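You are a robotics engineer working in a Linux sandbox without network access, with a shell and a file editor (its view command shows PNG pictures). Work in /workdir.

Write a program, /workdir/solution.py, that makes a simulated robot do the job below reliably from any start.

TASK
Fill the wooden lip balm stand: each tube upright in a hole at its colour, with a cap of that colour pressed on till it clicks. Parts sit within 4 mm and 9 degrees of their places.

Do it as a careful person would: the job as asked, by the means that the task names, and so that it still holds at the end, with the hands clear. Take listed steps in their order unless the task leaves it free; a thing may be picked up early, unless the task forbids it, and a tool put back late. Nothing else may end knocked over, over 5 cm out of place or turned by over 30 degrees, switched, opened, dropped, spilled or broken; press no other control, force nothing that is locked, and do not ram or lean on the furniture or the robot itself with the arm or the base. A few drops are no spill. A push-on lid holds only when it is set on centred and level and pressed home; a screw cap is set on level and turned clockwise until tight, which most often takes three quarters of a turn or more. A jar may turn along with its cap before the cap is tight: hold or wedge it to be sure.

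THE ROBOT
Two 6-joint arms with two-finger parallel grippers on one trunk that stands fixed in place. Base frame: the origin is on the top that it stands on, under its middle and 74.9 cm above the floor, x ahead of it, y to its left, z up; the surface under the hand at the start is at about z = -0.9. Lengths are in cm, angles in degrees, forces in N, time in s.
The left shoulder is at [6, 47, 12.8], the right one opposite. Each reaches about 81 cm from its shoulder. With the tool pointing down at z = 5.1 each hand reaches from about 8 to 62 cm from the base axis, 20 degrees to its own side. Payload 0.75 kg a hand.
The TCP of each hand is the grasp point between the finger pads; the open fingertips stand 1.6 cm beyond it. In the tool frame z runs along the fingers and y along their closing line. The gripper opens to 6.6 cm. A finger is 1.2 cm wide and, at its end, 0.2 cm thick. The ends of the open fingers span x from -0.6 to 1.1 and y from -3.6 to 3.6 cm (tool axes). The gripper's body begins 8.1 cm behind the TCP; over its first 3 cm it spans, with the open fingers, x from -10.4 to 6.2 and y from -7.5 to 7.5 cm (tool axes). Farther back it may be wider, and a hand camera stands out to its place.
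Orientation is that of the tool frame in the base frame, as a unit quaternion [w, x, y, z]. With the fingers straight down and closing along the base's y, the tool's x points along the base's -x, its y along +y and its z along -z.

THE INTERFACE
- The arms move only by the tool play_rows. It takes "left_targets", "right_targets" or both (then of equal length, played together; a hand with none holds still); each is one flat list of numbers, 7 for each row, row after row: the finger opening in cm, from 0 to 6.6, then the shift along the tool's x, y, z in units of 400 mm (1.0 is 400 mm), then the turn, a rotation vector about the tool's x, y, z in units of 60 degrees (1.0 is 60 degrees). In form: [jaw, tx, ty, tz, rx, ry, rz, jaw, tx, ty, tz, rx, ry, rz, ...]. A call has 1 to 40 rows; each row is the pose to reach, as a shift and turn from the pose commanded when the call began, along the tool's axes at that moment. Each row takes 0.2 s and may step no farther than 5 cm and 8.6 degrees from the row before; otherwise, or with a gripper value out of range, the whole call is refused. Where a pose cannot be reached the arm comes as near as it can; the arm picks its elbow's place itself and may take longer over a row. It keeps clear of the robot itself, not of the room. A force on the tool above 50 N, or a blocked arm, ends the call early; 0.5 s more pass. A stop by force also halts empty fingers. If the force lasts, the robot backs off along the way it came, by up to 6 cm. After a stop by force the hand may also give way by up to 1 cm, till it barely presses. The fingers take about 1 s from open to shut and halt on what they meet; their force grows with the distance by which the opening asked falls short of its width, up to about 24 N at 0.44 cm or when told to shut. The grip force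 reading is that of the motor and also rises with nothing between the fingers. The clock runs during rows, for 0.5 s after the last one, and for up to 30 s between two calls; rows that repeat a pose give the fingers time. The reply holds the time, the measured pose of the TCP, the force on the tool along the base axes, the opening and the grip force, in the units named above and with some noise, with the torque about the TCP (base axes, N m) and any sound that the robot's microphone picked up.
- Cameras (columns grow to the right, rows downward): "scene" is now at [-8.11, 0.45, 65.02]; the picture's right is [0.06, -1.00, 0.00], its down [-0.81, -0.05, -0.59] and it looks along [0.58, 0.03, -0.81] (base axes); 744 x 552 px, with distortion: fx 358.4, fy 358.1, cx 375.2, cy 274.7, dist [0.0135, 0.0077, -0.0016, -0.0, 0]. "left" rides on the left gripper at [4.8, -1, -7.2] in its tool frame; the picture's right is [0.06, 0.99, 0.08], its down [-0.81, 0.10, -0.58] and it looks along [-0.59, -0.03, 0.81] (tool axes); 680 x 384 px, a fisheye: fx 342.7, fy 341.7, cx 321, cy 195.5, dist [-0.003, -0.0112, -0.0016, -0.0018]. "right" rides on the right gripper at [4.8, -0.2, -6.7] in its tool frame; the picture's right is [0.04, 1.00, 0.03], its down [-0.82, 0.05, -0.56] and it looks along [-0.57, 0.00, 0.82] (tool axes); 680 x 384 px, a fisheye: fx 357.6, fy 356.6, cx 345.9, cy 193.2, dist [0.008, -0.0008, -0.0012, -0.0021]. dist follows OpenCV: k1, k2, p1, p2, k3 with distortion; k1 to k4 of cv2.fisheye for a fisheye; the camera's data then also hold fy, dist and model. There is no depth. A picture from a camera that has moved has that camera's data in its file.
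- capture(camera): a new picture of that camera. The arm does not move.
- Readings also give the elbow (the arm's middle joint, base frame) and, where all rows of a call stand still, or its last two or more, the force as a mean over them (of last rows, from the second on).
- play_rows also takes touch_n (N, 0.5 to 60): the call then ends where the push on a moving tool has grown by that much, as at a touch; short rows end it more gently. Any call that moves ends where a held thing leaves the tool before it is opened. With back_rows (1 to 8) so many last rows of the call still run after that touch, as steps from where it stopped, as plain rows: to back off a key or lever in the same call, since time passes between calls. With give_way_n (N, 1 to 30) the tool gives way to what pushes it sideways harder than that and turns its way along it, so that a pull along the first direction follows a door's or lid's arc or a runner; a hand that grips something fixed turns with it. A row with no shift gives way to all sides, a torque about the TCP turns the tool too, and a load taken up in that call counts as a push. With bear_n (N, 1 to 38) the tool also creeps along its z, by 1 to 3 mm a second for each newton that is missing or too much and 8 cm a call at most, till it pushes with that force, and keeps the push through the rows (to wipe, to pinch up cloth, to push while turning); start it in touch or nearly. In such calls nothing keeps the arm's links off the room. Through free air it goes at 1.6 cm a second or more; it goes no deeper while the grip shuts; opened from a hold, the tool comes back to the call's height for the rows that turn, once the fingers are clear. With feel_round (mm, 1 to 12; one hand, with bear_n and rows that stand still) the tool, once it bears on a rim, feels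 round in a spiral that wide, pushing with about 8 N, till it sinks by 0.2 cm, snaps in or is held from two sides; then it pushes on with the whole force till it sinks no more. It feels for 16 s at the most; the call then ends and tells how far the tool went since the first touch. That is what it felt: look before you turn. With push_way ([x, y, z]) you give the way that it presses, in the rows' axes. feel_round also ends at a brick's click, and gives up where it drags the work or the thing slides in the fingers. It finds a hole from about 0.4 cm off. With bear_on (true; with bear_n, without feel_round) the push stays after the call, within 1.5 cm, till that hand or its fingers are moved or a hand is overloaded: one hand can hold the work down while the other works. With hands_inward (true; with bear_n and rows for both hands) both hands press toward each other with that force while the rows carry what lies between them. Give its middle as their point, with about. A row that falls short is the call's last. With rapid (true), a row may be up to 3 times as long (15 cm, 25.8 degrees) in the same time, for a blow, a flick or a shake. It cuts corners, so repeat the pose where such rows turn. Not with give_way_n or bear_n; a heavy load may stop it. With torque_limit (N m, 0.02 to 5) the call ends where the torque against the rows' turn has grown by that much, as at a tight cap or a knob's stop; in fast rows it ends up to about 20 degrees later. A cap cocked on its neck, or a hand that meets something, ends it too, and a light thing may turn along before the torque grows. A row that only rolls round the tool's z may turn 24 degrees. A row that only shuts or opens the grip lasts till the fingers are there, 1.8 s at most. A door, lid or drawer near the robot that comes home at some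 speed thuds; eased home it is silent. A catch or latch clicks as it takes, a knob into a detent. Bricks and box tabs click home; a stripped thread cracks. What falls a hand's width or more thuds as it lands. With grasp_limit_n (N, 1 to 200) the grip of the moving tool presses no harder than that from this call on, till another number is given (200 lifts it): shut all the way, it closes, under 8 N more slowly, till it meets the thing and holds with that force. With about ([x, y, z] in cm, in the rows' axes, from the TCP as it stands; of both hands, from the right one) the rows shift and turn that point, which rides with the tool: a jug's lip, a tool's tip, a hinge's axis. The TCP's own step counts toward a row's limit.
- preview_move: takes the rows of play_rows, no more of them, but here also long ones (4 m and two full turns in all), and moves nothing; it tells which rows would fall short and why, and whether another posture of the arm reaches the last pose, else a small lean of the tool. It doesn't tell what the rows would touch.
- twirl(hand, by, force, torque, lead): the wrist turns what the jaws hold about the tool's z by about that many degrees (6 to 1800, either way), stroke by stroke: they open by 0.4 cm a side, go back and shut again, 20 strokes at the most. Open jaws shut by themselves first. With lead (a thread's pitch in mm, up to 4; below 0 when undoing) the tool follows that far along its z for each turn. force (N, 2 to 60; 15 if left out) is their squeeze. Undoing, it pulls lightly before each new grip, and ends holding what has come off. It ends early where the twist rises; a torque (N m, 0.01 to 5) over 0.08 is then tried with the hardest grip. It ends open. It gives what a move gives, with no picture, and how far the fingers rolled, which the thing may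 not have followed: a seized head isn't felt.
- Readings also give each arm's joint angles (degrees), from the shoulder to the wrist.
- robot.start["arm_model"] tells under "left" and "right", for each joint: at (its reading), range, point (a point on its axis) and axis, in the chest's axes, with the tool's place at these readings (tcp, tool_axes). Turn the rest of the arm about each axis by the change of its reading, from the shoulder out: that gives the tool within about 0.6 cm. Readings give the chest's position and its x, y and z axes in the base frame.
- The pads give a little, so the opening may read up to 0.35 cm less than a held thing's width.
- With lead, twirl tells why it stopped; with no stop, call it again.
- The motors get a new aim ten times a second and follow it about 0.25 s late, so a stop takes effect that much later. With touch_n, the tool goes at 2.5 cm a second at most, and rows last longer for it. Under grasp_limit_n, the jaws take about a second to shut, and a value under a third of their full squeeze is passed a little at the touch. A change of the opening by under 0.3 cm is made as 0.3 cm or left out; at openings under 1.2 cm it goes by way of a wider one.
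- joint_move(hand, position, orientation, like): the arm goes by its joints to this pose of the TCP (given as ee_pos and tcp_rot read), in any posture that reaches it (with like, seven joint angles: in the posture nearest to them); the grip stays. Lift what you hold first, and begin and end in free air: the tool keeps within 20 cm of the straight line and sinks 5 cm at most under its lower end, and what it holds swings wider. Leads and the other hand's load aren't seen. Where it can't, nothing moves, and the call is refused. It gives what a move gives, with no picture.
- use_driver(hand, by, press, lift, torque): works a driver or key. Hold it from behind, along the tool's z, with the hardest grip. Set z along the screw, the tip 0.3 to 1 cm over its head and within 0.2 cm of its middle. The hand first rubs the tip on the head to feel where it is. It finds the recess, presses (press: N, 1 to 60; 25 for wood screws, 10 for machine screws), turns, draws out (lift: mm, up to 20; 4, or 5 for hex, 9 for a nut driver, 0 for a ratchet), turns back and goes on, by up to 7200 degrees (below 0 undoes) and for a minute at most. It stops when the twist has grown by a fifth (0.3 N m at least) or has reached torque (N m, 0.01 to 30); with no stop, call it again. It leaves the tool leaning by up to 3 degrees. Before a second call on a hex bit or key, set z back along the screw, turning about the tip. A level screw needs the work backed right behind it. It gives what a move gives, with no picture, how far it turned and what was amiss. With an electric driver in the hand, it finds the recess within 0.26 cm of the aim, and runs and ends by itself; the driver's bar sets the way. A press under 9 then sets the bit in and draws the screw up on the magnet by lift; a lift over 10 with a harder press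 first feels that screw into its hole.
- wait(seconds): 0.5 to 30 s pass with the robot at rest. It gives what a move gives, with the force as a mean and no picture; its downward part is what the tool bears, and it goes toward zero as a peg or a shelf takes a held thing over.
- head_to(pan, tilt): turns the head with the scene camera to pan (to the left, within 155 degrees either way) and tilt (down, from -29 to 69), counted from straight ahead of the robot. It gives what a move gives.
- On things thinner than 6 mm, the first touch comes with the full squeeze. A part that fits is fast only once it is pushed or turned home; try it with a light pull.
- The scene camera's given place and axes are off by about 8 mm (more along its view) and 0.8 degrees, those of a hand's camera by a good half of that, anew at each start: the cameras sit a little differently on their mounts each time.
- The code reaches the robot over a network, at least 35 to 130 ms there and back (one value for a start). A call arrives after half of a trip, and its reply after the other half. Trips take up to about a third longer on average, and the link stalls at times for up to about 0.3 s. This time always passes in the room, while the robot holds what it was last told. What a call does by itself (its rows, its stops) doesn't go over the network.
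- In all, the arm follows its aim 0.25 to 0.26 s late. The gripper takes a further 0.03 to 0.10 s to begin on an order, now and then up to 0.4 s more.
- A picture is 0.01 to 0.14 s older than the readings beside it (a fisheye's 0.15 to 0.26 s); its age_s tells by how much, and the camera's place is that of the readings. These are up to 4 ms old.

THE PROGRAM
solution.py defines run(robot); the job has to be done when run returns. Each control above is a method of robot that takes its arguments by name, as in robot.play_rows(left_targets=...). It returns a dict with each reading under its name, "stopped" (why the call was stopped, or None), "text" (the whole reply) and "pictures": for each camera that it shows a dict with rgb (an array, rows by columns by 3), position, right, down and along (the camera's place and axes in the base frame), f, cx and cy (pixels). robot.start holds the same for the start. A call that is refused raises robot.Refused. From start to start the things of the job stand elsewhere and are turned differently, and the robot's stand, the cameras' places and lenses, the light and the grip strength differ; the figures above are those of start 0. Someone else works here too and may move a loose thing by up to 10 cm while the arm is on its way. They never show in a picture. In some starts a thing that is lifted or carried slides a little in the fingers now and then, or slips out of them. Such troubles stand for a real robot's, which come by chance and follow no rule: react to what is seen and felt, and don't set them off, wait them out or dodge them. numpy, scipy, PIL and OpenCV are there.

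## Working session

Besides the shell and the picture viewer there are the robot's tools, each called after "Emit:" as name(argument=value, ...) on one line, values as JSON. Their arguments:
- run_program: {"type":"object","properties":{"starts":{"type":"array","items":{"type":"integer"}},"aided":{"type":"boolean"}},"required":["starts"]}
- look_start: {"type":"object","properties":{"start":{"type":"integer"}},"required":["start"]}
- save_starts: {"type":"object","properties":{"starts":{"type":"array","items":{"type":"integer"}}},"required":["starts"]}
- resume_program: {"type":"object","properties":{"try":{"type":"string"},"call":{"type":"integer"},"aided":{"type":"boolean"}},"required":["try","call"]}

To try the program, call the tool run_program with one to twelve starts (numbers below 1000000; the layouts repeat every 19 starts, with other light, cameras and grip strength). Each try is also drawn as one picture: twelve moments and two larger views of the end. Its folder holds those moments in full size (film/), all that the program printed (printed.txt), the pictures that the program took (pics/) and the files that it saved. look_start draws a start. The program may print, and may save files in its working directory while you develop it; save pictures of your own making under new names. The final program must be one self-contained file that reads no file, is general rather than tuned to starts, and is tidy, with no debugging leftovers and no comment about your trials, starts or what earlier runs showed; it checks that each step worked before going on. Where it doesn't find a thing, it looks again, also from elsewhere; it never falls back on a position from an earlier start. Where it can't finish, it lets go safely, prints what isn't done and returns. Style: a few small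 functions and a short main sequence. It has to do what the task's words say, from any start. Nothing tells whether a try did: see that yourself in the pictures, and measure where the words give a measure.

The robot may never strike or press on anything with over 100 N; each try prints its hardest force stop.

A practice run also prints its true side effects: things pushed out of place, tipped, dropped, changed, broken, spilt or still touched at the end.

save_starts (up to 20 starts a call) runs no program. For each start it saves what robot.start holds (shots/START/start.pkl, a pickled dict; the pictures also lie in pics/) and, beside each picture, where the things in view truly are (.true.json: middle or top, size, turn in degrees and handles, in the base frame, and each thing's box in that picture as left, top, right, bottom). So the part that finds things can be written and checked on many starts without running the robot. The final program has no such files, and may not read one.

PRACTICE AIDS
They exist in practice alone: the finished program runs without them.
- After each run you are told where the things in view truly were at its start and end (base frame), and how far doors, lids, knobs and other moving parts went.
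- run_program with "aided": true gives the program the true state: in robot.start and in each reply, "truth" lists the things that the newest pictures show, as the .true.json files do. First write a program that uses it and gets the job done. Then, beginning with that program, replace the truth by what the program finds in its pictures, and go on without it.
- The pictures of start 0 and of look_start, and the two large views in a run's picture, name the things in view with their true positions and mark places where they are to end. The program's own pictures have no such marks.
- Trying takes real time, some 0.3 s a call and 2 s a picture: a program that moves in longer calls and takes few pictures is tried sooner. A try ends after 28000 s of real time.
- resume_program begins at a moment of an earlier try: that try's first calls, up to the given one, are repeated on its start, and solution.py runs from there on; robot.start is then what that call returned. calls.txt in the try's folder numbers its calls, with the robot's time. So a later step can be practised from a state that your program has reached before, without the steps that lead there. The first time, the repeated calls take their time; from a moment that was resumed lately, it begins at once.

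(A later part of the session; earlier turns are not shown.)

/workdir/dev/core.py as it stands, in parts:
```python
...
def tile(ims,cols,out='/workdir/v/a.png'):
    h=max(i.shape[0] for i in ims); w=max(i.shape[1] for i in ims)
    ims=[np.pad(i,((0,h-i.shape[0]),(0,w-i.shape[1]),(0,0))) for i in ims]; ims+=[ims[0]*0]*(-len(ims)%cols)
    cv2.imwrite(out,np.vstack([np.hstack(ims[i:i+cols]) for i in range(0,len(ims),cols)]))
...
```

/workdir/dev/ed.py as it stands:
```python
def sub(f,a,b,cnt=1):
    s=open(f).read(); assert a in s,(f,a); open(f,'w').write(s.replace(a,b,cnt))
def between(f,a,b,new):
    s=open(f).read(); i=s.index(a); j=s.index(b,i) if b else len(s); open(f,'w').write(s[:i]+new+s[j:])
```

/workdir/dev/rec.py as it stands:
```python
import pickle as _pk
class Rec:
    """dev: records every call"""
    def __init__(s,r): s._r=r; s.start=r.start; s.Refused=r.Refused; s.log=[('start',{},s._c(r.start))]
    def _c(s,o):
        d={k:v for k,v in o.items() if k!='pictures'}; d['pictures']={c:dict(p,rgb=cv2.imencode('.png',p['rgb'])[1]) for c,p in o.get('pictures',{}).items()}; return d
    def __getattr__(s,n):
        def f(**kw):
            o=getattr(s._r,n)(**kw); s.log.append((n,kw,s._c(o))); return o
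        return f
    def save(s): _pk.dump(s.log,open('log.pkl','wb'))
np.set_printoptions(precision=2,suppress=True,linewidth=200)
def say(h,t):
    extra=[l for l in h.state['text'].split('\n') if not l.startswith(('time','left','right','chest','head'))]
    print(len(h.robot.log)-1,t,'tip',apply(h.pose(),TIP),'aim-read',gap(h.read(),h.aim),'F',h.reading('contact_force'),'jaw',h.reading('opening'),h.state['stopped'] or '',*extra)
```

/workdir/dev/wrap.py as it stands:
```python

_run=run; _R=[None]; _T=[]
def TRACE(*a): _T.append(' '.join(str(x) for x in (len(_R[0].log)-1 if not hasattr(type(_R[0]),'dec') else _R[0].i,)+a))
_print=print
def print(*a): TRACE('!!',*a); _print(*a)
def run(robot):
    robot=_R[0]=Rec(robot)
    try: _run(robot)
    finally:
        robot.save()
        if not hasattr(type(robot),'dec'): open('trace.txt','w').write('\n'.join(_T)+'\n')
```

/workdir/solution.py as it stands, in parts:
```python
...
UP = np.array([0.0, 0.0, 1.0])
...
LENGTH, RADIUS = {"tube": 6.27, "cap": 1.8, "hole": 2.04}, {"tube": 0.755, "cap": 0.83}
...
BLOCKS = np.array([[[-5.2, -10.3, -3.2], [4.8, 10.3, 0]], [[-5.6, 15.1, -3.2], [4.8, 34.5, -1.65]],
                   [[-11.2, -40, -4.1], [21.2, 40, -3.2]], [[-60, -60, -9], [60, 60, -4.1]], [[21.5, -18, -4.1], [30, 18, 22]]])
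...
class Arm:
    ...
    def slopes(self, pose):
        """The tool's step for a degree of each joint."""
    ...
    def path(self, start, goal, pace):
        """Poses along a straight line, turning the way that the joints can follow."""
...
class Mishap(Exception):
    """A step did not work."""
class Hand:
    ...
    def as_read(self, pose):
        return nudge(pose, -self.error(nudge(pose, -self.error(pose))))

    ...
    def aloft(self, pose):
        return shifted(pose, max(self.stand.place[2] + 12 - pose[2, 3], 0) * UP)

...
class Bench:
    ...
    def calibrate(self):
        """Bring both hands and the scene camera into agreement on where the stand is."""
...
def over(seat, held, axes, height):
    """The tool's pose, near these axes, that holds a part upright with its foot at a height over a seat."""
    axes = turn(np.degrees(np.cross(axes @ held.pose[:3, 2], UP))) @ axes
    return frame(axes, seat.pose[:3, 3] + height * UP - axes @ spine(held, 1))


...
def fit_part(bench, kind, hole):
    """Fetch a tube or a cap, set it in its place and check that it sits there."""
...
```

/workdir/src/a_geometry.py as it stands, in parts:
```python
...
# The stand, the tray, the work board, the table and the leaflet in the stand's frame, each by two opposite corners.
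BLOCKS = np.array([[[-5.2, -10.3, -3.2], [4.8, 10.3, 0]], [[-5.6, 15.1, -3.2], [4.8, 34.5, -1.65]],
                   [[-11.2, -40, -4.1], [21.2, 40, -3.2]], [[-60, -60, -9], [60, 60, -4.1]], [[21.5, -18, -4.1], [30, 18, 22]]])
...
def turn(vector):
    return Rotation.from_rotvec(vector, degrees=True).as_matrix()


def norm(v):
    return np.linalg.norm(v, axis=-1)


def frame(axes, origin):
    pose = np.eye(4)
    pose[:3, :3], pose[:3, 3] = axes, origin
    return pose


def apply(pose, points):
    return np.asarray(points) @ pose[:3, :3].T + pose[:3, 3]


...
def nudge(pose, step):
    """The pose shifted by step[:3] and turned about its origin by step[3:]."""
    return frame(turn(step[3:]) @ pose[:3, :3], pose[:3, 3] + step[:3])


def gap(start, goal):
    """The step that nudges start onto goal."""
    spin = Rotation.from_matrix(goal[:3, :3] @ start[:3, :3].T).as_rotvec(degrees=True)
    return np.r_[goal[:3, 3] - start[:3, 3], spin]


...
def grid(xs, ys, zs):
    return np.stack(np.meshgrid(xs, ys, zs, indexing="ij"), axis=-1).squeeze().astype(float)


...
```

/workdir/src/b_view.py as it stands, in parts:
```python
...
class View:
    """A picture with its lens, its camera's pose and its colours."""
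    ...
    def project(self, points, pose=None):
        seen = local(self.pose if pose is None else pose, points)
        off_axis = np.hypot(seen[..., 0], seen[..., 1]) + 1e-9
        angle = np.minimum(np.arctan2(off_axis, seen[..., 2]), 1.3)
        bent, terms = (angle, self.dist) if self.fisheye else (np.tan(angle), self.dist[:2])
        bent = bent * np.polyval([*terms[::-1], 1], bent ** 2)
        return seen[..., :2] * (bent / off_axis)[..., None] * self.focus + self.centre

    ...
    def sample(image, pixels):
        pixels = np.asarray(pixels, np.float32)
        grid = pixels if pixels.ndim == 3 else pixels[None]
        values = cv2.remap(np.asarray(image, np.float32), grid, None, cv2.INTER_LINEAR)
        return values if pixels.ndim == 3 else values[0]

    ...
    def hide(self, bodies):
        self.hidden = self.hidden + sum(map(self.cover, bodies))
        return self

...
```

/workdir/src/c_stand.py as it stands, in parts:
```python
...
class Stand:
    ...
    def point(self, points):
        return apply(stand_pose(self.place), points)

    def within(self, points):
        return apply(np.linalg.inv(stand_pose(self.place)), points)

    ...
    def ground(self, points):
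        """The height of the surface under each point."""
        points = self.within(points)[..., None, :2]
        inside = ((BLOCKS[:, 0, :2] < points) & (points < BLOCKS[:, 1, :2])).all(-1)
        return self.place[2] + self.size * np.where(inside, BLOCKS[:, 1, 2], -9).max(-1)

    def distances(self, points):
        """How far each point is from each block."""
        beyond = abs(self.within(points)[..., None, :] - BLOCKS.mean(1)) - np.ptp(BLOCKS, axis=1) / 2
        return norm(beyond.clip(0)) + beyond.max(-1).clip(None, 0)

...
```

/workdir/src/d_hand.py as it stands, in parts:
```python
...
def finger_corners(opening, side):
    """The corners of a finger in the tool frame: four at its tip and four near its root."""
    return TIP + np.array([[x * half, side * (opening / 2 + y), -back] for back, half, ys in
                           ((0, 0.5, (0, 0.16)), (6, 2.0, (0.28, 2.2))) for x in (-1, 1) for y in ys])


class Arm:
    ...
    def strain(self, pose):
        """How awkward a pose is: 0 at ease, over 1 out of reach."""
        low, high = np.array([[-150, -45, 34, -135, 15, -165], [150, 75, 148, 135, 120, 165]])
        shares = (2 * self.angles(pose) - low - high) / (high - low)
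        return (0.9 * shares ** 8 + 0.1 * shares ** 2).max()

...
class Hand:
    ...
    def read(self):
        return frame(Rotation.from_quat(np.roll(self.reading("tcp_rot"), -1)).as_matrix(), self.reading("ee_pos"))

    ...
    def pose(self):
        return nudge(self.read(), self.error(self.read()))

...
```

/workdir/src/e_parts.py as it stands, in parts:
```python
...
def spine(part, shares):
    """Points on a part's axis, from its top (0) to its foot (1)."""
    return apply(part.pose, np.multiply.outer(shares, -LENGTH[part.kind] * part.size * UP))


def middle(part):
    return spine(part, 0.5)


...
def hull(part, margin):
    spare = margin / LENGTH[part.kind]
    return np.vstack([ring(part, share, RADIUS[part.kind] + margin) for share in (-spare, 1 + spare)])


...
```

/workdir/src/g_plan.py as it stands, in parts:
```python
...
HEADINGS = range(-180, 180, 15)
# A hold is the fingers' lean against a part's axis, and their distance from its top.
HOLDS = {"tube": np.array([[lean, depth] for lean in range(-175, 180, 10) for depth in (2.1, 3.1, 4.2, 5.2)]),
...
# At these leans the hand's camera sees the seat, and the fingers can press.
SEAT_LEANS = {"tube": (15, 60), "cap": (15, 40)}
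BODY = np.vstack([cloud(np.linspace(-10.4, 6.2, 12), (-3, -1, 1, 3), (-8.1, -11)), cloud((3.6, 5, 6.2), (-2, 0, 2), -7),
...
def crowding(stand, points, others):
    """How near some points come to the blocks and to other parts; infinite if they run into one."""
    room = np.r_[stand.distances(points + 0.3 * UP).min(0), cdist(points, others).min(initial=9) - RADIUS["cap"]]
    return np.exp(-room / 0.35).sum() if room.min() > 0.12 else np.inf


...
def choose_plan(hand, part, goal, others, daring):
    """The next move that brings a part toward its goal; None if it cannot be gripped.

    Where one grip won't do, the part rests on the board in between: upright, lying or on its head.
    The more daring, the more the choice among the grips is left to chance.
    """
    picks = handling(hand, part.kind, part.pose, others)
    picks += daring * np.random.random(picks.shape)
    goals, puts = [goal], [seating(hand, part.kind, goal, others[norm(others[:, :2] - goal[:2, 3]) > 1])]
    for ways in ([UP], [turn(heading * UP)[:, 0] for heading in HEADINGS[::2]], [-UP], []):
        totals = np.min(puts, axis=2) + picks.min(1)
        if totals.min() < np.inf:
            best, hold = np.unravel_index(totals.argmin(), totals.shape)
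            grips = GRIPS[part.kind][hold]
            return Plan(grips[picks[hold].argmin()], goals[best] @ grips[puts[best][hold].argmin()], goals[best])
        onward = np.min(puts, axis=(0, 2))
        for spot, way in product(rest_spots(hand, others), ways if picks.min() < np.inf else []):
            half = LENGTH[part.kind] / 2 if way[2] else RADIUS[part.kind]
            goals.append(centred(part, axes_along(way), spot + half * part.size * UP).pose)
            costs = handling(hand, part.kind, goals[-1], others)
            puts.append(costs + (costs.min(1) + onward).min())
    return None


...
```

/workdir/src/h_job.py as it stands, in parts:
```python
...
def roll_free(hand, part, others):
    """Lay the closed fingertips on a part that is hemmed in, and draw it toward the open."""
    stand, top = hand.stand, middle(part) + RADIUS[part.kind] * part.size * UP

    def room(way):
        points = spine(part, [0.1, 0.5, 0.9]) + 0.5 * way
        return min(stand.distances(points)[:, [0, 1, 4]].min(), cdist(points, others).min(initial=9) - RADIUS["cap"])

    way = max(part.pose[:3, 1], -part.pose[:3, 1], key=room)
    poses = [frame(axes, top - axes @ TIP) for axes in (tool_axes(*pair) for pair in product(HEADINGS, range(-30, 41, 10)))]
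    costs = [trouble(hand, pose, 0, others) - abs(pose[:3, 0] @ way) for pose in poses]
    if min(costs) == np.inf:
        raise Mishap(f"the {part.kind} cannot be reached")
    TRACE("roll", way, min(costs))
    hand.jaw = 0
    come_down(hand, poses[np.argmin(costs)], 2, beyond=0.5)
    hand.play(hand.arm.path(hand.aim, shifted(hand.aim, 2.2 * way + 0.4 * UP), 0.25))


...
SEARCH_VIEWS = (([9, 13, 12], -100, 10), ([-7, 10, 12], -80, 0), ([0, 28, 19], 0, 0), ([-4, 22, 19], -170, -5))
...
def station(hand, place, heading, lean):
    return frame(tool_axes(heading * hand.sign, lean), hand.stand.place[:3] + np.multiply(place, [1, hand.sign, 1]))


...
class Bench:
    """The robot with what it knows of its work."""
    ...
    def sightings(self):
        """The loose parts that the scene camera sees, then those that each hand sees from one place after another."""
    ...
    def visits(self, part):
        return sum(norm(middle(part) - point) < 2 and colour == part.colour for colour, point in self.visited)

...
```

```bash
cd /workdir && cat > /tmp/ed5.py <<'EOF'
exec(open('dev/ed.py').read())
f='src/h_job.py'
between(f,'    stand, top = hand.stand, middle','    poses = [frame(axes, top','''    stand, top = hand.stand, np.r_[middle(part)[:2], hull(part, 0)[:, 2].max()]

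    def room(way):
        points = spine(part, [0.1, 0.3, 0.5, 0.7, 0.9]) + way
        free = min(stand.distances(points + 0.5 * UP)[:, [0, 1, 4]].min(), cdist(points, others).min(initial=9) - RADIUS["cap"])
        return free - 0.3 * abs(way @ part.pose[:3, 2])

    way = max(LEVEL_WAYS, key=room)
''')
sub(f,'stand.distances(points + 0.5 * UP)[:, [0, 1, 4]].min()','stand.distances(points)[:, walls].min()')
sub(f,'''
    def room(way):''','''    walls = BLOCKS[:, 1, 2] > stand.within(middle(part))[2] - 0.3

    def room(way):''')
f='src/g_plan.py'
sub(f,'# A hold is','LEVEL_WAYS = turn(np.outer(HEADINGS, UP))[:, :, 0]\n# A hold is')
sub(f,'[turn(heading * UP)[:, 0] for heading in HEADINGS[::2]]','LEVEL_WAYS[::2]')
sub(f,'"tube": (15, 60)','"tube": (15, 45)')
sub(f,'room.min() > 0.12','room.min() > 0.05')
EOF
python3 /tmp/ed5.py; python3 dev/t24.py 17 32 37 40 41 43 51 55 0 2 6; cat > dev/t25.py <<'EOF'
exec(open('/workdir/dev/core.py').read())
class R0:
    def __init__(s,n): s.start=pickle.load(open(f'/workdir/shots/{n}/start.pkl','rb'))
for n in range(8):
    b=Bench(R0(n)); print(n,b.stand.place,[np.round([h.arm.strain(station(h,*w)) for w in SEARCH_VIEWS],2) for h in b.hands])
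P=b.stand.point(grid(np.arange(24,-26,-.25),np.arange(50,-50,-.25),-2.4)); ims=[]
for w in SEARCH_VIEWS:
    h=b.hands[0]; v=View(b.robot.start['pictures']['left'],h.white); T=station(h,*w); v.pose=T@h.mount; v.hide([apply(T,finger_corners(6.6,s)) for s in (-1,1)])
    m=v.sample(v.hidden==0,v.project(P))*np.clip(1.3-norm(P-v.eye)/50,0,1); im=np.dstack([m*255,m*255,(b.stand.ground(P)-b.stand.place[2]+4.2)*55]).clip(0,255).astype(np.uint8); ims.append(im)
tile(ims,2)
EOF
python3 dev/t25.py
```

```text
0 tube [-4.5 12.2 -2.5] 91 -164 [-46 r0 c1.3 > 45 seat 0.4s]
2 tube [ 8.4 20.8 -2.5] 90 34 [-45 r0 c1.0 > 45 seat 0.4s]
6 tube [ 0.9 11.8 -2.5] 91 -158 [-14 r0 c1.1 > -15 90 8.0s] [35 r0 c0.3 > -55 0 1.9s] [15 r0 c0.0 > 15 seat 0.9s]
17 cap [-3.4  5.8  0.8] 90 131 NONE
32 tube [-3.7 13.8 -2.5] 91 -173 [25 r15 c1.8 > 25 90 7.9s] [-45 r0 c1.0 > 45 seat 0.4s]
37 tube [-2.8  4.5  0.7] 91 -142 [5 r-30 c1.9 > 5 90 7.8s] [-45 r0 c1.0 > 45 seat 0.3s]
40 tube [ 3.7 14.6 -2.5] 90 0 NONE
41 tube [ 3.1 14.2 -2.5] 90 -3 NONE
43 tube [-3.4 14.3 -2.5] 91 -179 NONE
51 cap [ -3.4 -11.   -2.4] 1 -112 NONE
55 tube [-5.1 14.4 -2.5] 91 174 NONE
0 [33.19 -0.62  3.5   6.59  0.99] [array([0.05, 0.02, 0.02, 0.12]), array([0.04, 0.02, 0.02, 0.13])]
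1 [32.53 -4.9   3.5  -2.72  1.01] [array([0.15, 0.03, 0.02, 0.1 ]), array([0.02, 0.02, 0.02, 0.16])]
2 [31.01 -5.16  3.5   7.02  0.99] [array([0.1 , 0.02, 0.02, 0.09]), array([0.02, 0.02, 0.02, 0.14])]
3 [31.67  2.48  3.5  -1.58  1.  ] [array([0.02, 0.02, 0.02, 0.13]), array([0.05, 0.02, 0.02, 0.1 ])]
4 [30.49 -4.15  3.5   0.8   1.02] [array([0.06, 0.02, 0.02, 0.09]), array([0.02, 0.02, 0.02, 0.13])]
5 [31.13  0.32  3.5  -4.6   1.02] [array([0.02, 0.02, 0.02, 0.11]), array([0.03, 0.02, 0.02, 0.11])]
6 [27.4  -2.67  3.5   3.42  1.08] [array([0.02, 0.02, 0.02, 0.08]), array([0.01, 0.02, 0.02, 0.1 ])]
7 [34.12 -3.19  3.5   3.05  1.06] [array([0.15, 0.02, 0.02, 0.11]), array([0.03, 0.02, 0.02, 0.16])]
```

View /workdir/v/a.png

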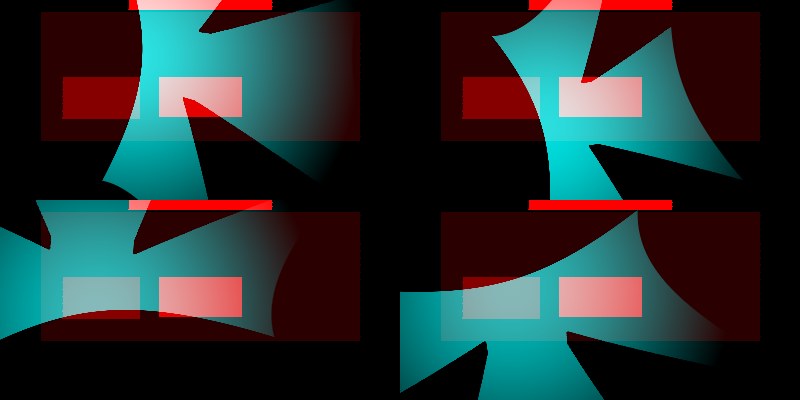

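```bash
cd /workdir && sed -i 's/\[\[-5.2, -10.3, -3.2\], \[4.8, 10.3, 0\]\]/[[-5.2, -10.2, -3.2], [4.8, 10.2, 0]]/' src/a_geometry.py && cat > dev/e10.py <<'EOF'

# dev harness: few parts, each dropped once on the way
def run(robot):
    global mate
    b=Bench(robot); b.calibrate(); st=b.stand; done=st.parts; rng=np.random.default_rng(int(st.place[0]*1000)); real=mate; todo=[0]
    b.cap_places=[middle(p) for p in next(b.sightings()) if p.kind=="cap"]
    def mate(hand,watcher,held,seat,axes):
        if not todo[0]: return real(hand,watcher,held,seat,axes)
        todo[0]-=1; b.unsure.clear()
        aims=hand.arm.path(hand.aim,hand.as_read(hand.aloft(over(hand,held,seat,axes,1.7))),3); k=rng.integers(0,len(aims)); o=nudge(hand.aim,hand.arm.slopes(hand.aim)@hand.slack); rows=[]
        for i,a in enumerate(aims+aims[-1:]):
            sh,sp=gap(o,a).reshape(2,3)@o[:3,:3]; rows+=[0 if i<k else 3.0,*(sh/40).tolist(),*(sp/60).tolist()]
        hand.state=robot.play_rows(**{hand.side+'_targets':rows}); hand.aim=aims[-1]; hand.slack*=0; hand.jaw=3.0
        raise Mishap('X')
    holes=sorted(rng.choice(8,3,replace=False).tolist())
    for kind,hole in product(("tube","cap"),holes):
        todo[0]=1
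        for _ in range(5):
            if (kind,hole) not in done and (kind=="tube" or ("tube",hole) in done): fit_part(b,kind,hole)
_find=Bench.find
def find(self,kind,colour):
    "prefer the fallen part"
    old=list(self.loose); p=_find(self,kind,colour)
    new=[q for q in self.loose if q.colour==colour and min(norm(middle(q)-middle(o))+9*(o.colour!=colour) for o in old)>1.2]
    self.fallen=getattr(self,'fallen',[])+new
    new=[q for q in self.loose if q.colour==colour and any(norm(middle(q)-middle(o))<1.2 for o in self.fallen) and self.visits(q)<2]
    if new and not any(q is p for q in new): p=new[0]; self.visited[-1]=(colour,middle(p))
    return p
Bench.find=find
EOF
cat src/*.py dev/e10.py dev/rec.py dev/wrap.py > solution.py; python3 -c "exec(open('solution.py').read())"
```

```text
(no output)
```

Emit:
run_program(starts=[0,20,21,22,23,24], aided=true)

```text
start 0: the program ran to its end; ended at 907 s after 526 calls; force stops 0; side effects: lb cap7 was dropped, not set down; picture: runs/012_start0/film.png
truly, at the start (base frame, cm): rose balm tube middle [28.1, 17.1, 3.5], turned 14.0 degrees; rose balm tube middle [32.7, 27.3, 3.5], turned 150.0 degrees; violet balm tube middle [27.5, 21.8, 3.5], turned 28.0 degrees; violet balm tube middle [26.9, 26.6, 3.5], turned 140.0 degrees; lime balm tube middle [33.8, 17.8, 3.5], turned 111.0 degrees; lime balm tube middle [33.2, 22.5, 3.5], turned -63.0 degrees; mango balm tube middle [26.3, 31.4, 3.5], turned -19.0 degrees; mango balm tube middle [32.1, 32.1, 3.5], turned 175.0 degrees; balm cap middle [42.5, -11.2, 0.9], turned 94.0 degrees; balm cap middle [27.8, -20.5, 0.9], turned -136.0 degrees; balm cap middle [39.8, -24.9, 0.9], turned 77.0 degrees; balm cap middle [39.2, -18.3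, 0.9], turned -162.0 degrees; balm cap middle [37.9, -33.8, 0.9], turned 51.0 degrees; balm cap middle [41.0, -29.2, 0.9], turned 141.0 degrees; balm cap middle [34.4, -25.7, 0.9], turned -36.0 degrees; balm cap middle [26.0, -11.7, 0.9], turned -66.0 degrees
truly, at the end (base frame, cm): rose balm tube middle [28.1, 17.0, 3.5], turned 16.0 degrees; rose balm tube middle [35.1, 7.0, 4.3], turned -177.0 degrees; violet balm tube middle [31.1, 1.7, 4.3], turned -13.0 degrees; violet balm tube middle [26.9, 26.6, 3.5], turned 140.0 degrees; lime balm tube middle [31.5, -2.7, 4.3], turned 50.0 degrees; lime balm tube middle [33.2, 22.5, 3.5], turned -63.0 degrees; mango balm tube middle [26.3, 31.4, 3.5], turned -19.0 degrees; mango balm tube middle [32.1, 32.1, 3.5], turned 175.0 degrees; balm cap middle [42.7, -11.2, 0.9], turned 89.0 degrees; balm cap middle [35.1, 7.0, 7.1], turned -78.0 degrees; balm cap middle [31.1, 1.7, 7.1], turned 153.0 degrees; balm cap middle [29.0, -6.1, 4.1], turned -85.0 degrees; balm cap middle [37.9, -33.8, 0.9], turned 51.0 degrees; balm cap middle [31.5, -2.7, 7.1], turned -126.0 degrees; balm cap middle [32.3, -18.4, 0.9], turned -38.0 degrees; balm cap middle [26.0, -11.7, 0.9], turned -66.0 degrees
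tube 2: X
tube 3: X
tube 5: X
cap 2: X
cap 3: X
cap 5: X

start 20: the program ran to its end; ended at 1261 s after 696 calls; force stops 0; side effects: none; picture: runs/012_start20/film.png
truly, at the start (base frame, cm): rose balm tube middle [30.6, 27.5, 3.6], turned -160.0 degrees; rose balm tube middle [36.3, 27.2, 3.6], turned -43.0 degrees; violet balm tube middle [36.0, 22.4, 3.6], turned -123.0 degrees; violet balm tube middle [30.3, 22.8, 3.6], turned -73.0 degrees; lime balm tube middle [35.8, 17.6, 3.6], turned -49.0 degrees; lime balm tube middle [35.5, 12.9, 3.6], turned 114.0 degrees; mango balm tube middle [30.0, 18.0, 3.6], turned -75.0 degrees; mango balm tube middle [29.7, 13.2, 3.6], turned 20.0 degrees; balm cap middle [31.1, -33.8, 1.0], turned -19.0 degrees; balm cap middle [31.7, -37.0, 1.0], turned -120.0 degrees; balm cap middle [28.0, -27.2, 1.0], turned 36.0 degrees; balm cap middle [25.0, -36.6, 1.0], turned 137.0 degrees; balm cap middle [25.1, -16.3, 1.0], turned 120.0 degrees; balm cap middle [35.1, -25.5, 1.0], turned 163.0 degrees; balm cap middle [24.7, -23.3, 1.0], turned -66.0 degrees; balm cap middle [37.9, -20.5, 1.0], turned 118.0 degrees
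truly, at the end (base frame, cm): rose balm tube middle [30.6, 27.6, 3.6], turned -160.0 degrees; rose balm tube middle [36.3, 27.2, 3.6], turned -43.0 degrees; violet balm tube middle [36.0, 22.4, 3.6], turned -123.0 degrees; violet balm tube middle [30.3, 22.8, 3.6], turned -73.0 degrees; lime balm tube middle [34.3, -7.2, 4.4], turned 138.0 degrees; lime balm tube middle [29.7, -6.9, 4.4], turned 13.0 degrees; mango balm tube middle [30.0, 18.0, 3.6], turned -75.0 degrees; mango balm tube middle [34.0, -11.8, 4.4], turned 135.0 degrees; balm cap middle [31.1, -33.8, 1.0], turned -19.0 degrees; balm cap middle [31.7, -37.0, 1.0], turned -120.0 degrees; balm cap middle [28.0, -27.2, 1.0], turned 36.0 degrees; balm cap middle [25.0, -36.6, 1.0], turned 137.0 degrees; balm cap middle [29.7, -6.9, 7.1], turned 95.0 degrees; balm cap middle [34.3, -7.2, 7.1], turned 35.0 degrees; balm cap middle [24.7, -23.3, 1.0], turned -66.0 degrees; balm cap middle [34.0, -11.8, 7.1], turned 10.0 degrees
tube 5: X
tube 6: X
tube 8: X
cap 5: X
cap 6: X
cap 8: X

start 21: the program ran to its end; ended at 1606 s after 796 calls; force stops 0; side effects: lb tube5 on the floor; picture: runs/012_start21/film.png
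truly, at the start (base frame, cm): mango balm tube middle [30.5, 18.0, 3.7], turned -10.0 degrees; mango balm tube middle [30.0, 22.6, 3.7], turned -178.0 degrees; lime balm tube middle [24.0, 26.6, 3.7], turned 83.0 degrees; lime balm tube middle [29.5, 27.2, 3.7], turned 71.0 degrees; rose balm tube middle [31.0, 13.4, 3.7], turned -49.0 degrees; rose balm tube middle [25.5, 12.8, 3.7], turned 143.0 degrees; violet balm tube middle [25.0, 17.4, 3.7], turned -149.0 degrees; violet balm tube middle [24.5, 22.0, 3.7], turned -113.0 degrees; balm cap middle [31.9, -32.7, 1.2], turned -67.0 degrees; balm cap middle [35.2, -40.4, 1.2], turned -122.0 degrees; balm cap middle [29.6, -23.5, 1.2], turned 134.0 degrees; balm cap middle [39.0, -13.6, 1.2], turned -89.0 degrees; balm cap middle [24.0, -15.0, 1.2], turned -48.0 degrees; balm cap middle [33.9, -26.9, 1.2], turned -142.0 degrees; balm cap middle [24.8, -40.5, 1.2], turned 141.0 degrees; balm cap middle [36.9, -22.6, 1.2], turned 103.0 degrees
truly, at the end (base frame, cm): mango balm tube middle [27.6, 2.7, 4.5], turned -73.0 degrees; mango balm tube middle [30.0, 22.5, 3.7], turned -173.0 degrees; lime balm tube middle [24.0, 26.6, 3.7], turned 83.0 degrees; lime balm tube middle [29.5, 27.2, 3.7], turned 71.0 degrees; rose balm tube middle [28.5, -6.3, 4.5], turned -4.0 degrees; violet balm tube middle [25.1, 17.4, 3.7], turned -147.0 degrees; violet balm tube middle [24.5, 21.9, 3.7], turned -113.0 degrees; balm cap middle [27.6, 2.7, 7.1], turned -41.0 degrees; balm cap middle [35.2, -40.4, 1.2], turned -122.0 degrees; balm cap middle [29.6, -23.5, 1.2], turned 134.0 degrees; balm cap middle [39.0, -13.6, 1.2], turned -89.0 degrees; balm cap middle [28.5, -6.3, 7.1], turned 134.0 degrees; balm cap middle [33.9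, -26.9, 1.2], turned -142.0 degrees; balm cap middle [24.8, -40.5, 1.2], turned 141.0 degrees; balm cap middle [36.9, -22.6, 1.2], turned 103.0 degrees; lip balm work board middle [35.6, -3.3, 0.7], turned -84.0 degrees
tube 1: X
tube 1: the fingers are blocked
tube 5: X
tube 6: that is no tube
tube 6: that is no tube
tube 6: that is no tube
tube 6: that is no tube
tube 6: that is no tube
cap 1: X
cap 5: X

start 22: the program ran to its end; ended at 1140 s after 661 calls; force stops 0; side effects: lb cap4 was dropped, not set down; picture: runs/012_start22/film.png
truly, at the start (base frame, cm): rose balm tube middle [34.5, 31.1, 3.9], turned 121.0 degrees; rose balm tube middle [28.7, 26.4, 3.9], turned -56.0 degrees; violet balm tube middle [28.8, 36.1, 3.9], turned -78.0 degrees; violet balm tube middle [28.6, 21.6, 3.9], turned 34.0 degrees; lime balm tube middle [34.4, 21.5, 3.9], turned 33.0 degrees; lime balm tube middle [34.6, 36.0, 3.9], turned 12.0 degrees; mango balm tube middle [34.4, 26.3, 3.9], turned -172.0 degrees; mango balm tube middle [28.7, 31.2, 3.9], turned -91.0 degrees; balm cap middle [22.8, -11.7, 1.3], turned -125.0 degrees; balm cap middle [31.1, -25.1, 1.3], turned -102.0 degrees; balm cap middle [22.2, -20.9, 1.3], turned -53.0 degrees; balm cap middle [20.9, -17.7, 1.3], turned -174.0 degrees; balm cap middle [31.2, -28.2, 1.3], turned -170.0 degrees; balm cap middle [34.0, -19.3, 1.3], turned 141.0 degrees; balm cap middle [22.6, -34.2, 1.3], turned 144.0 degrees; balm cap middle [38.7, -13.9, 1.3], turned 50.0 degrees
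truly, at the end (base frame, cm): rose balm tube middle [34.5, 31.1, 3.9], turned 121.0 degrees; rose balm tube middle [34.1, 10.7, 4.7], turned -157.0 degrees; violet balm tube middle [28.8, 36.0, 3.9], turned -78.0 degrees; violet balm tube middle [34.0, 6.0, 4.7], turned 12.0 degrees; lime balm tube middle [29.4, 1.4, 4.7], turned 15.0 degrees; lime balm tube middle [34.6, 36.0, 3.9], turned 12.0 degrees; mango balm tube middle [34.4, 26.3, 3.9], turned -172.0 degrees; mango balm tube middle [28.7, 31.2, 3.9], turned -91.0 degrees; balm cap middle [31.8, 4.6, 4.5], turned 65.0 degrees; balm cap middle [34.1, 10.7, 7.4], turned -21.0 degrees; balm cap middle [22.2, -20.9, 1.3], turned -53.0 degrees; balm cap middle [34.0, 6.0, 7.4], turned 135.0 degrees; balm cap middle [31.2, -28.2, 1.3], turned -170.0 degrees; balm cap middle [29.4, 1.4, 7.4], turned 72.0 degrees; balm cap middle [22.6, -34.2, 1.3], turned 144.0 degrees; balm cap middle [38.7, -13.9, 1.3], turned 50.0 degrees
tube 2: X
tube 4: X
tube 5: X
cap 2: X
cap 4: X
cap 5: X

start 23: the program ran to its end; ended at 1261 s after 695 calls; force stops 0; side effects: none; picture: runs/012_start23/film.png
truly, at the start (base frame, cm): mango balm tube middle [32.7, 14.0, 3.6], turned 38.0 degrees; mango balm tube middle [32.6, 28.7, 3.6], turned 119.0 degrees; violet balm tube middle [32.7, 18.9, 3.6], turned 121.0 degrees; violet balm tube middle [32.6, 23.8, 3.6], turned -151.0 degrees; rose balm tube middle [26.9, 14.0, 3.6], turned -119.0 degrees; rose balm tube middle [26.8, 18.9, 3.6], turned 83.0 degrees; lime balm tube middle [26.7, 28.6, 3.6], turned 80.0 degrees; lime balm tube middle [26.7, 23.7, 3.6], turned -143.0 degrees; balm cap middle [33.9, -28.9, 0.9], turned -14.0 degrees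; balm cap middle [25.0, -16.8, 0.9], turned 131.0 degrees; balm cap middle [36.0, -20.3, 0.9], turned 157.0 degrees; balm cap middle [31.0, -35.1, 0.9], turned -22.0 degrees; balm cap middle [26.0, -34.2, 0.9], turned -44.0 degrees; balm cap middle [31.2, -39.7, 0.9], turned -54.0 degrees; balm cap middle [24.6, -27.3, 0.9], turned 176.0 degrees; balm cap middle [40.4, -24.3, 0.9], turned -37.0 degrees
truly, at the end (base frame, cm): mango balm tube middle [28.3, 2.8, 4.4], turned 9.0 degrees; mango balm tube middle [33.0, 2.8, 4.4], turned 170.0 degrees; violet balm tube middle [33.0, -1.9, 4.4], turned -152.0 degrees; violet balm tube middle [32.6, 23.8, 3.6], turned -151.0 degrees; rose balm tube middle [27.0, 13.9, 3.6], turned -116.0 degrees; rose balm tube middle [26.8, 18.9, 3.6], turned 83.0 degrees; lime balm tube middle [26.7, 28.6, 3.6], turned 80.0 degrees; lime balm tube middle [26.7, 23.7, 3.6], turned -143.0 degrees; balm cap middle [33.0, 2.8, 7.2], turned -102.0 degrees; balm cap middle [28.3, 2.8, 7.2], turned -97.0 degrees; balm cap middle [33.0, -1.9, 7.2], turned -51.0 degrees; balm cap middle [31.1, -35.1, 0.9], turned -22.0 degrees; balm cap middle [26.0, -34.2, 0.9], turned -44.0 degrees; balm cap middle [31.2, -39.7, 0.9], turned -54.0 degrees; balm cap middle [24.6, -27.3, 0.9], turned 176.0 degrees; balm cap middle [40.4, -24.3, 0.9], turned -37.0 degrees
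tube 1: X
tube 2: X
tube 4: X
cap 1: X
cap 2: X
cap 4: X

start 24: the program ran to its end; ended at 1086 s after 618 calls; force stops 0; side effects: none; picture: runs/012_start24/film.png
truly, at the start (base frame, cm): rose balm tube middle [36.4, 23.1, 4.2], turned 157.0 degrees; rose balm tube middle [30.9, 28.5, 4.2], turned 134.0 degrees; violet balm tube middle [36.0, 18.2, 4.2], turned 34.0 degrees; violet balm tube middle [30.5, 23.6, 4.2], turned -128.0 degrees; lime balm tube middle [36.8, 28.0, 4.2], turned 94.0 degrees; lime balm tube middle [37.2, 32.9, 4.2], turned 175.0 degrees; mango balm tube middle [31.3, 33.4, 4.2], turned -12.0 degrees; mango balm tube middle [30.1, 18.6, 4.2], turned -153.0 degrees; balm cap middle [21.6, -11.3, 1.5], turned -66.0 degrees; balm cap middle [33.5, -23.3, 1.5], turned -147.0 degrees; balm cap middle [25.2, -29.3, 1.5], turned -79.0 degrees; balm cap middle [28.3, -37.9, 1.5], turned -68.0 degrees; balm cap middle [31.0, -25.2, 1.5], turned 92.0 degrees; balm cap middle [17.0, -21.9, 0.6], turned 131.0 degrees; balm cap middle [16.0, -30.4, 0.6], turned 149.0 degrees; balm cap middle [32.6, -18.0, 1.5], turned -93.0 degrees
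truly, at the end (base frame, cm): rose balm tube middle [30.5, 7.7, 5.0], turned 44.0 degrees; rose balm tube middle [30.9, 28.5, 4.2], turned 134.0 degrees; violet balm tube middle [30.1, 3.0, 5.0], turned -177.0 degrees; violet balm tube middle [30.5, 23.6, 4.2], turned -128.0 degrees; lime balm tube middle [29.7, -1.7, 5.0], turned -168.0 degrees; lime balm tube middle [37.2, 32.9, 4.2], turned 175.0 degrees; mango balm tube middle [31.3, 33.4, 4.2], turned -12.0 degrees; mango balm tube middle [30.1, 18.6, 4.2], turned -153.0 degrees; balm cap middle [30.5, 7.7, 7.9], turned 57.0 degrees; balm cap middle [33.5, -23.3, 1.5], turned -147.0 degrees; balm cap middle [30.1, 3.0, 7.9], turned -75.0 degrees; balm cap middle [28.3, -37.9, 1.5], turned -68.0 degrees; balm cap middle [31.0, -25.2, 1.5], turned 92.0 degrees; balm cap middle [29.7, -1.7, 7.9], turned -67.0 degrees; balm cap middle [16.0, -30.4, 0.6], turned 149.0 degrees; balm cap middle [32.6, -18.0, 1.5], turned -93.0 degrees
tube 1: X
tube 3: X
tube 5: X
cap 1: X
cap 3: X
cap 5: X
```

```bash
cd /workdir; grep -v "press\|lined\|edges\|mount" runs/012_start21/trace.txt | cut -c1-170 | head -120
```

```text
23 loose RRrrVVvvLLllMMmm
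23 ===== tube 0
24 loose RRrrVVvvLLllMMmm
30 recognise tube mango [ 2.26 22.67  0.32] 0 0.75
30 plan 0 to 0 [-2.3   6.9   4.23] lean 15 [-44.  17. 108. -14.  45.  49.] [-64.  33.  82.   1.  50.  -5.]
32 close 3.2 [ 0.19 -0.22 -0.09 -0.5  -0.14 -0.  ] 0.8
54 gripped 1.33 [0.42 0.06 1.85] [-0.25  0.   -0.97]
58 !! tube 1: X
60 ===== tube 0
61 loose RRrrVvvLLllMmmm
67 recognise tube mango [-0.45 25.1  -0.82] 91 0.85
67 plan 91 to 0 [11.   20.    3.07] lean 45 [-63.  12. 137. 113.  27.  19.] [-28.  28. 113. -82.  31. 118.]
69 close 3.2 [ 0.04 -0.14  0.01 -0.09 -0.35  0.36] 0.93
88 !! tube 1: the fingers are blocked
90 ===== tube 0
91 loose RRrrVVvvLLllMmmmm
97 recognise tube mango [-0.42 25.13 -0.83] 91 0.84
97 plan 91 to 90 [11.3  29.12 -2.44] lean 95 [-47.  24.  99.  -3.  60. -31.] [-42.  35.  85.   4.  63.  46.]
100 close 3.2 [ 0.04 -0.06  0.08 -0.01 -0.03  0.14] 0.94
108 gripped 1.33 [ 2.47 -0.04  1.49] [ 1.   -0.01  0.08]
128 recognise tube mango [11.13 26.05 -2.55] 90 0.98
128 plan 90 to 0 [-2.3   6.9   4.23] lean 45 [-14.  30. 112. -66.  49. -53.] [-76.  28. 101.  65.  34. -97.]
131 close 3.2 [-0.03 -0.09 -0.17 -1.02  0.01  0.05] 0.96
145 gripped 1.35 [ 0.77 -0.15  1.98] [-0.72  0.01 -0.7 ]
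151 sight [0.15 0.06 1.44] [ 0.03  0.06 -0.09] [-0.34  3.9 ] [0.67 0.56] [1. 1.] 0.93 0.92
155 sight [-0.05  0.02  0.52] [-0.04 -0.09  0.07] [0.46 2.86] [0.66 0.64] [0.67 0.83] 0.95 0.69
184 seated [-0.06  0.06  0.02  0.19  0.01  0.  ] [0.89 0.96] 0.89
186 ===== tube 4
187 loose RRrrVVvvLLllMmm
193 recognise tube rose [-3.42 17.69  0.28] 0 0.79
193 plan 0 to 0 [-2.3  -2.3   4.23] lean 25 [-72.  21. 105.  32.  50. -91.] [-68.  43.  68.   5.  45. -11.]
195 close 3.2 [ 0.2  -0.03 -0.03  0.26 -0.76  0.  ] 0.87
218 gripped 1.35 [ 0.75 -0.06  1.87] [-0.43  0.01 -0.9 ]
222 !! tube 5: X
224 ===== tube 4
225 loose RrrVVvvLLllMmm
231 recognise tube rose [ 2.42 17.68  0.32] 0 0.76
231 plan 0 to 0 [-2.3  -2.3   4.23] lean 25 [-42.  24. 101. -30.  48.  82.] [-68.  43.  68.   5.  45. -11.]
233 close 3.2 [ 0.06 -0.12 -0.01 -1.21  0.3  -0.01] 0.82
260 gripped 1.33 [0.54 0.11 1.9 ] [-0.4  -0.   -0.92]
266 sight [-0.29  0.43  1.47] [ 0.14  0.05 -0.06] [-0.81 -0.71] [0.57 0.49] [0.63 1.  ] 0.89 0.75
272 sight [-0.09  0.14  0.55] [ 0.01 -0.08  0.02] [-0.54 -0.64] [0.6 0.5] [0.53 0.8 ] 0.9 0.62
291 seated [ 0.09 -0.02  0.03  0.3   0.48  0.  ] [0.93 0.85] 0.86
293 ===== tube 5
294 loose rrVVvvLLllMmm
324 recognise cap rose [ -7.91 -10.79  -2.36] 1 0.94
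324 !! tube 6: that is no tube
326 ===== tube 5
327 loose rrVVvvLLllMmm
336 recognise cap rose [  0.96 -24.17  -2.47] 1 0.95
336 !! tube 6: that is no tube
338 ===== tube 5
339 loose rrVVvvLLllMmm
360 recognise cap rose [ -7.92 -10.79  -2.36] 1 0.95
360 !! tube 6: that is no tube
362 ===== tube 5
363 loose rrVVvvLLllMmm
393 recognise cap rose [  0.87 -24.22  -2.4 ] 1 0.94
393 !! tube 6: that is no tube
395 ===== tube 5
396 loose rrVVvvLLllMmm
426 recognise cap rose [  0.83 -24.23  -2.41] 1 0.95
426 !! tube 6: that is no tube
428 ===== cap 0
429 loose rrVVvvLLllMmm
435 recognise cap mango [  4.86 -36.16  -2.36] 1 0.95
435 plan 1 to 0 [-2.35  6.97  4.78] lean 20 [ 28.  17. 117. -30.  42.  90.] [68. 39. 69. -3. 52.  9.]
437 close 3.2 [ 0.12 -0.08 -0.07  0.08 -0.04  0.  ] 0.91
451 gripped 1.53 [0.42 0.01 1.3 ] [-0.35 -0.01 -0.94]
455 !! cap 1: X
457 ===== cap 0
458 loose rrVVvvLLllMmm
464 recognise cap mango [ -1.45 -11.01  -2.4 ] 90 0.96
464 roll [ 0. -1.  0.] -0.4833633358760237
488 recognise cap mango [ -1.45 -11.76  -2.4 ] 90 0.95
488 plan 90 to 90 [  3.27 -31.48  -2.37] lean 105 [42. 32. 94. 25. 59. 25.] [ 16.  27. 100.  12.  64.  40.]
490 close 2.3 [ 0.04  0.02  0.03  0.   -0.21 -0.04] 0.8
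498 gripped 1.51 [0.28 0.12 1.28] [0.96 0.   0.27]
519 recognise cap mango [  3.99 -32.04  -2.31] 90 0.95
519 plan 90 to 0 [  4.  -32.   -1.4] lean 45 [ 49.  21. 125. -67.  49. 133.] [ -2.  31. 108.  47.  67.  43.]
521 close 3.2 [-0.04 -0.17 -0.06 -0.02 -0.04 -0.08] 0.85
532 gripped 1.53 [0.04 0.01 1.45] [ 0.7  -0.01 -0.71]
551 recognise cap mango [  3.93 -31.96  -2.29] 1 0.96
551 plan 1 to 0 [-2.35  6.97  4.77] lean 20 [ 35.  17. 117. -30.  41.  87.] [68. 39. 69. -3. 52.  9.]
553 close 3.2 [ 0.04 -0.17 -0.07  0.08 -0.07  0.  ] 0.91
569 gripped 1.51 [ 0.46 -0.03  1.34] [-0.35 -0.02 -0.94]
575 sight [-0.13 -0.55  1.03] [ 0.05  0.03 -0.07] [-0.6  -0.66] [0.5  0.42] [0.77 0.8 ] 0.82 0.77
578 sight [-0.11 -0.14  0.5 ] [0.05 0.02 0.02] [-0.4 -2.2] [0.6  0.46] [0.72 0.77] 0.88 0.73
615 seated [ 0.02 -0.02 -0.02 -0.17 -0.86  0.  ] [1.   0.94] 0.92
617 ===== cap 4
618 loose rrVVvvLLllMm
648 recognise cap rose [ -7.91 -10.82  -2.36] 1 0.95
648 plan 1 to 0 [-2.21 -2.33  4.77] lean 20 [ 72.  25. 105. -26.  52. 105.] [61. 25. 91. -1. 44.  2.]
650 close 3.2 [-0.09 -0.02  0.06 -0.21 -0.05 -0.  ] 0.91
668 gripped 1.53 [0.35 0.17 1.26] [-0.34 -0.01 -0.94]
672 !! cap 5: X
674 ===== cap 4
675 loose rrVVvvLLllMm
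705 recognise cap rose [ -6.33 -10.21  -2.4 ] 90 0.94
705 plan 90 to 0 [  4.  -32.   -1.4] lean 35 [  38.   24.  131.  109.   44. -134.] [  4.  30. 102.  34.  68.  45.]
708 close 3.2 [-0.05 -0.24  0.11 -0.   -0.   -0.32] 0.84
722 gripped 1.51 [ 0.18 -0.05  1.64] [ 0.57  0.01 -0.82]
739 recognise cap rose [  4.04 -31.78  -2.32] 1 0.94
739 plan 1 to 0 [-2.21 -2.33  4.77] lean 15 [ 18.  15. 118.  16.  36. -52.] [61. 28. 86. -0. 52.  2.]
741 close 3.2 [ 0.    0.02 -0.04  0.17  0.16  0.  ] 0.89
756 gripped 1.51 [ 0.24 -0.05  1.39] [-0.25  0.01 -0.97]
762 sight [0.15 0.09 1.48] [ 0.01 -0.01  0.01] [-2.09 -2.3 ] [0.52 0.56] [0.92 0.92] 0.92 0.9
768 sight [0.1  0.02 0.63] [-0.   -0.01  0.01] [-2.44 -1.82] [0.5  0.58] [0.73 0.94] 0.89 0.82
794 seated [-0.15 -0.08 -0.04 -0.18 -0.2   0.  ] [1.   0.78] 0.85
```

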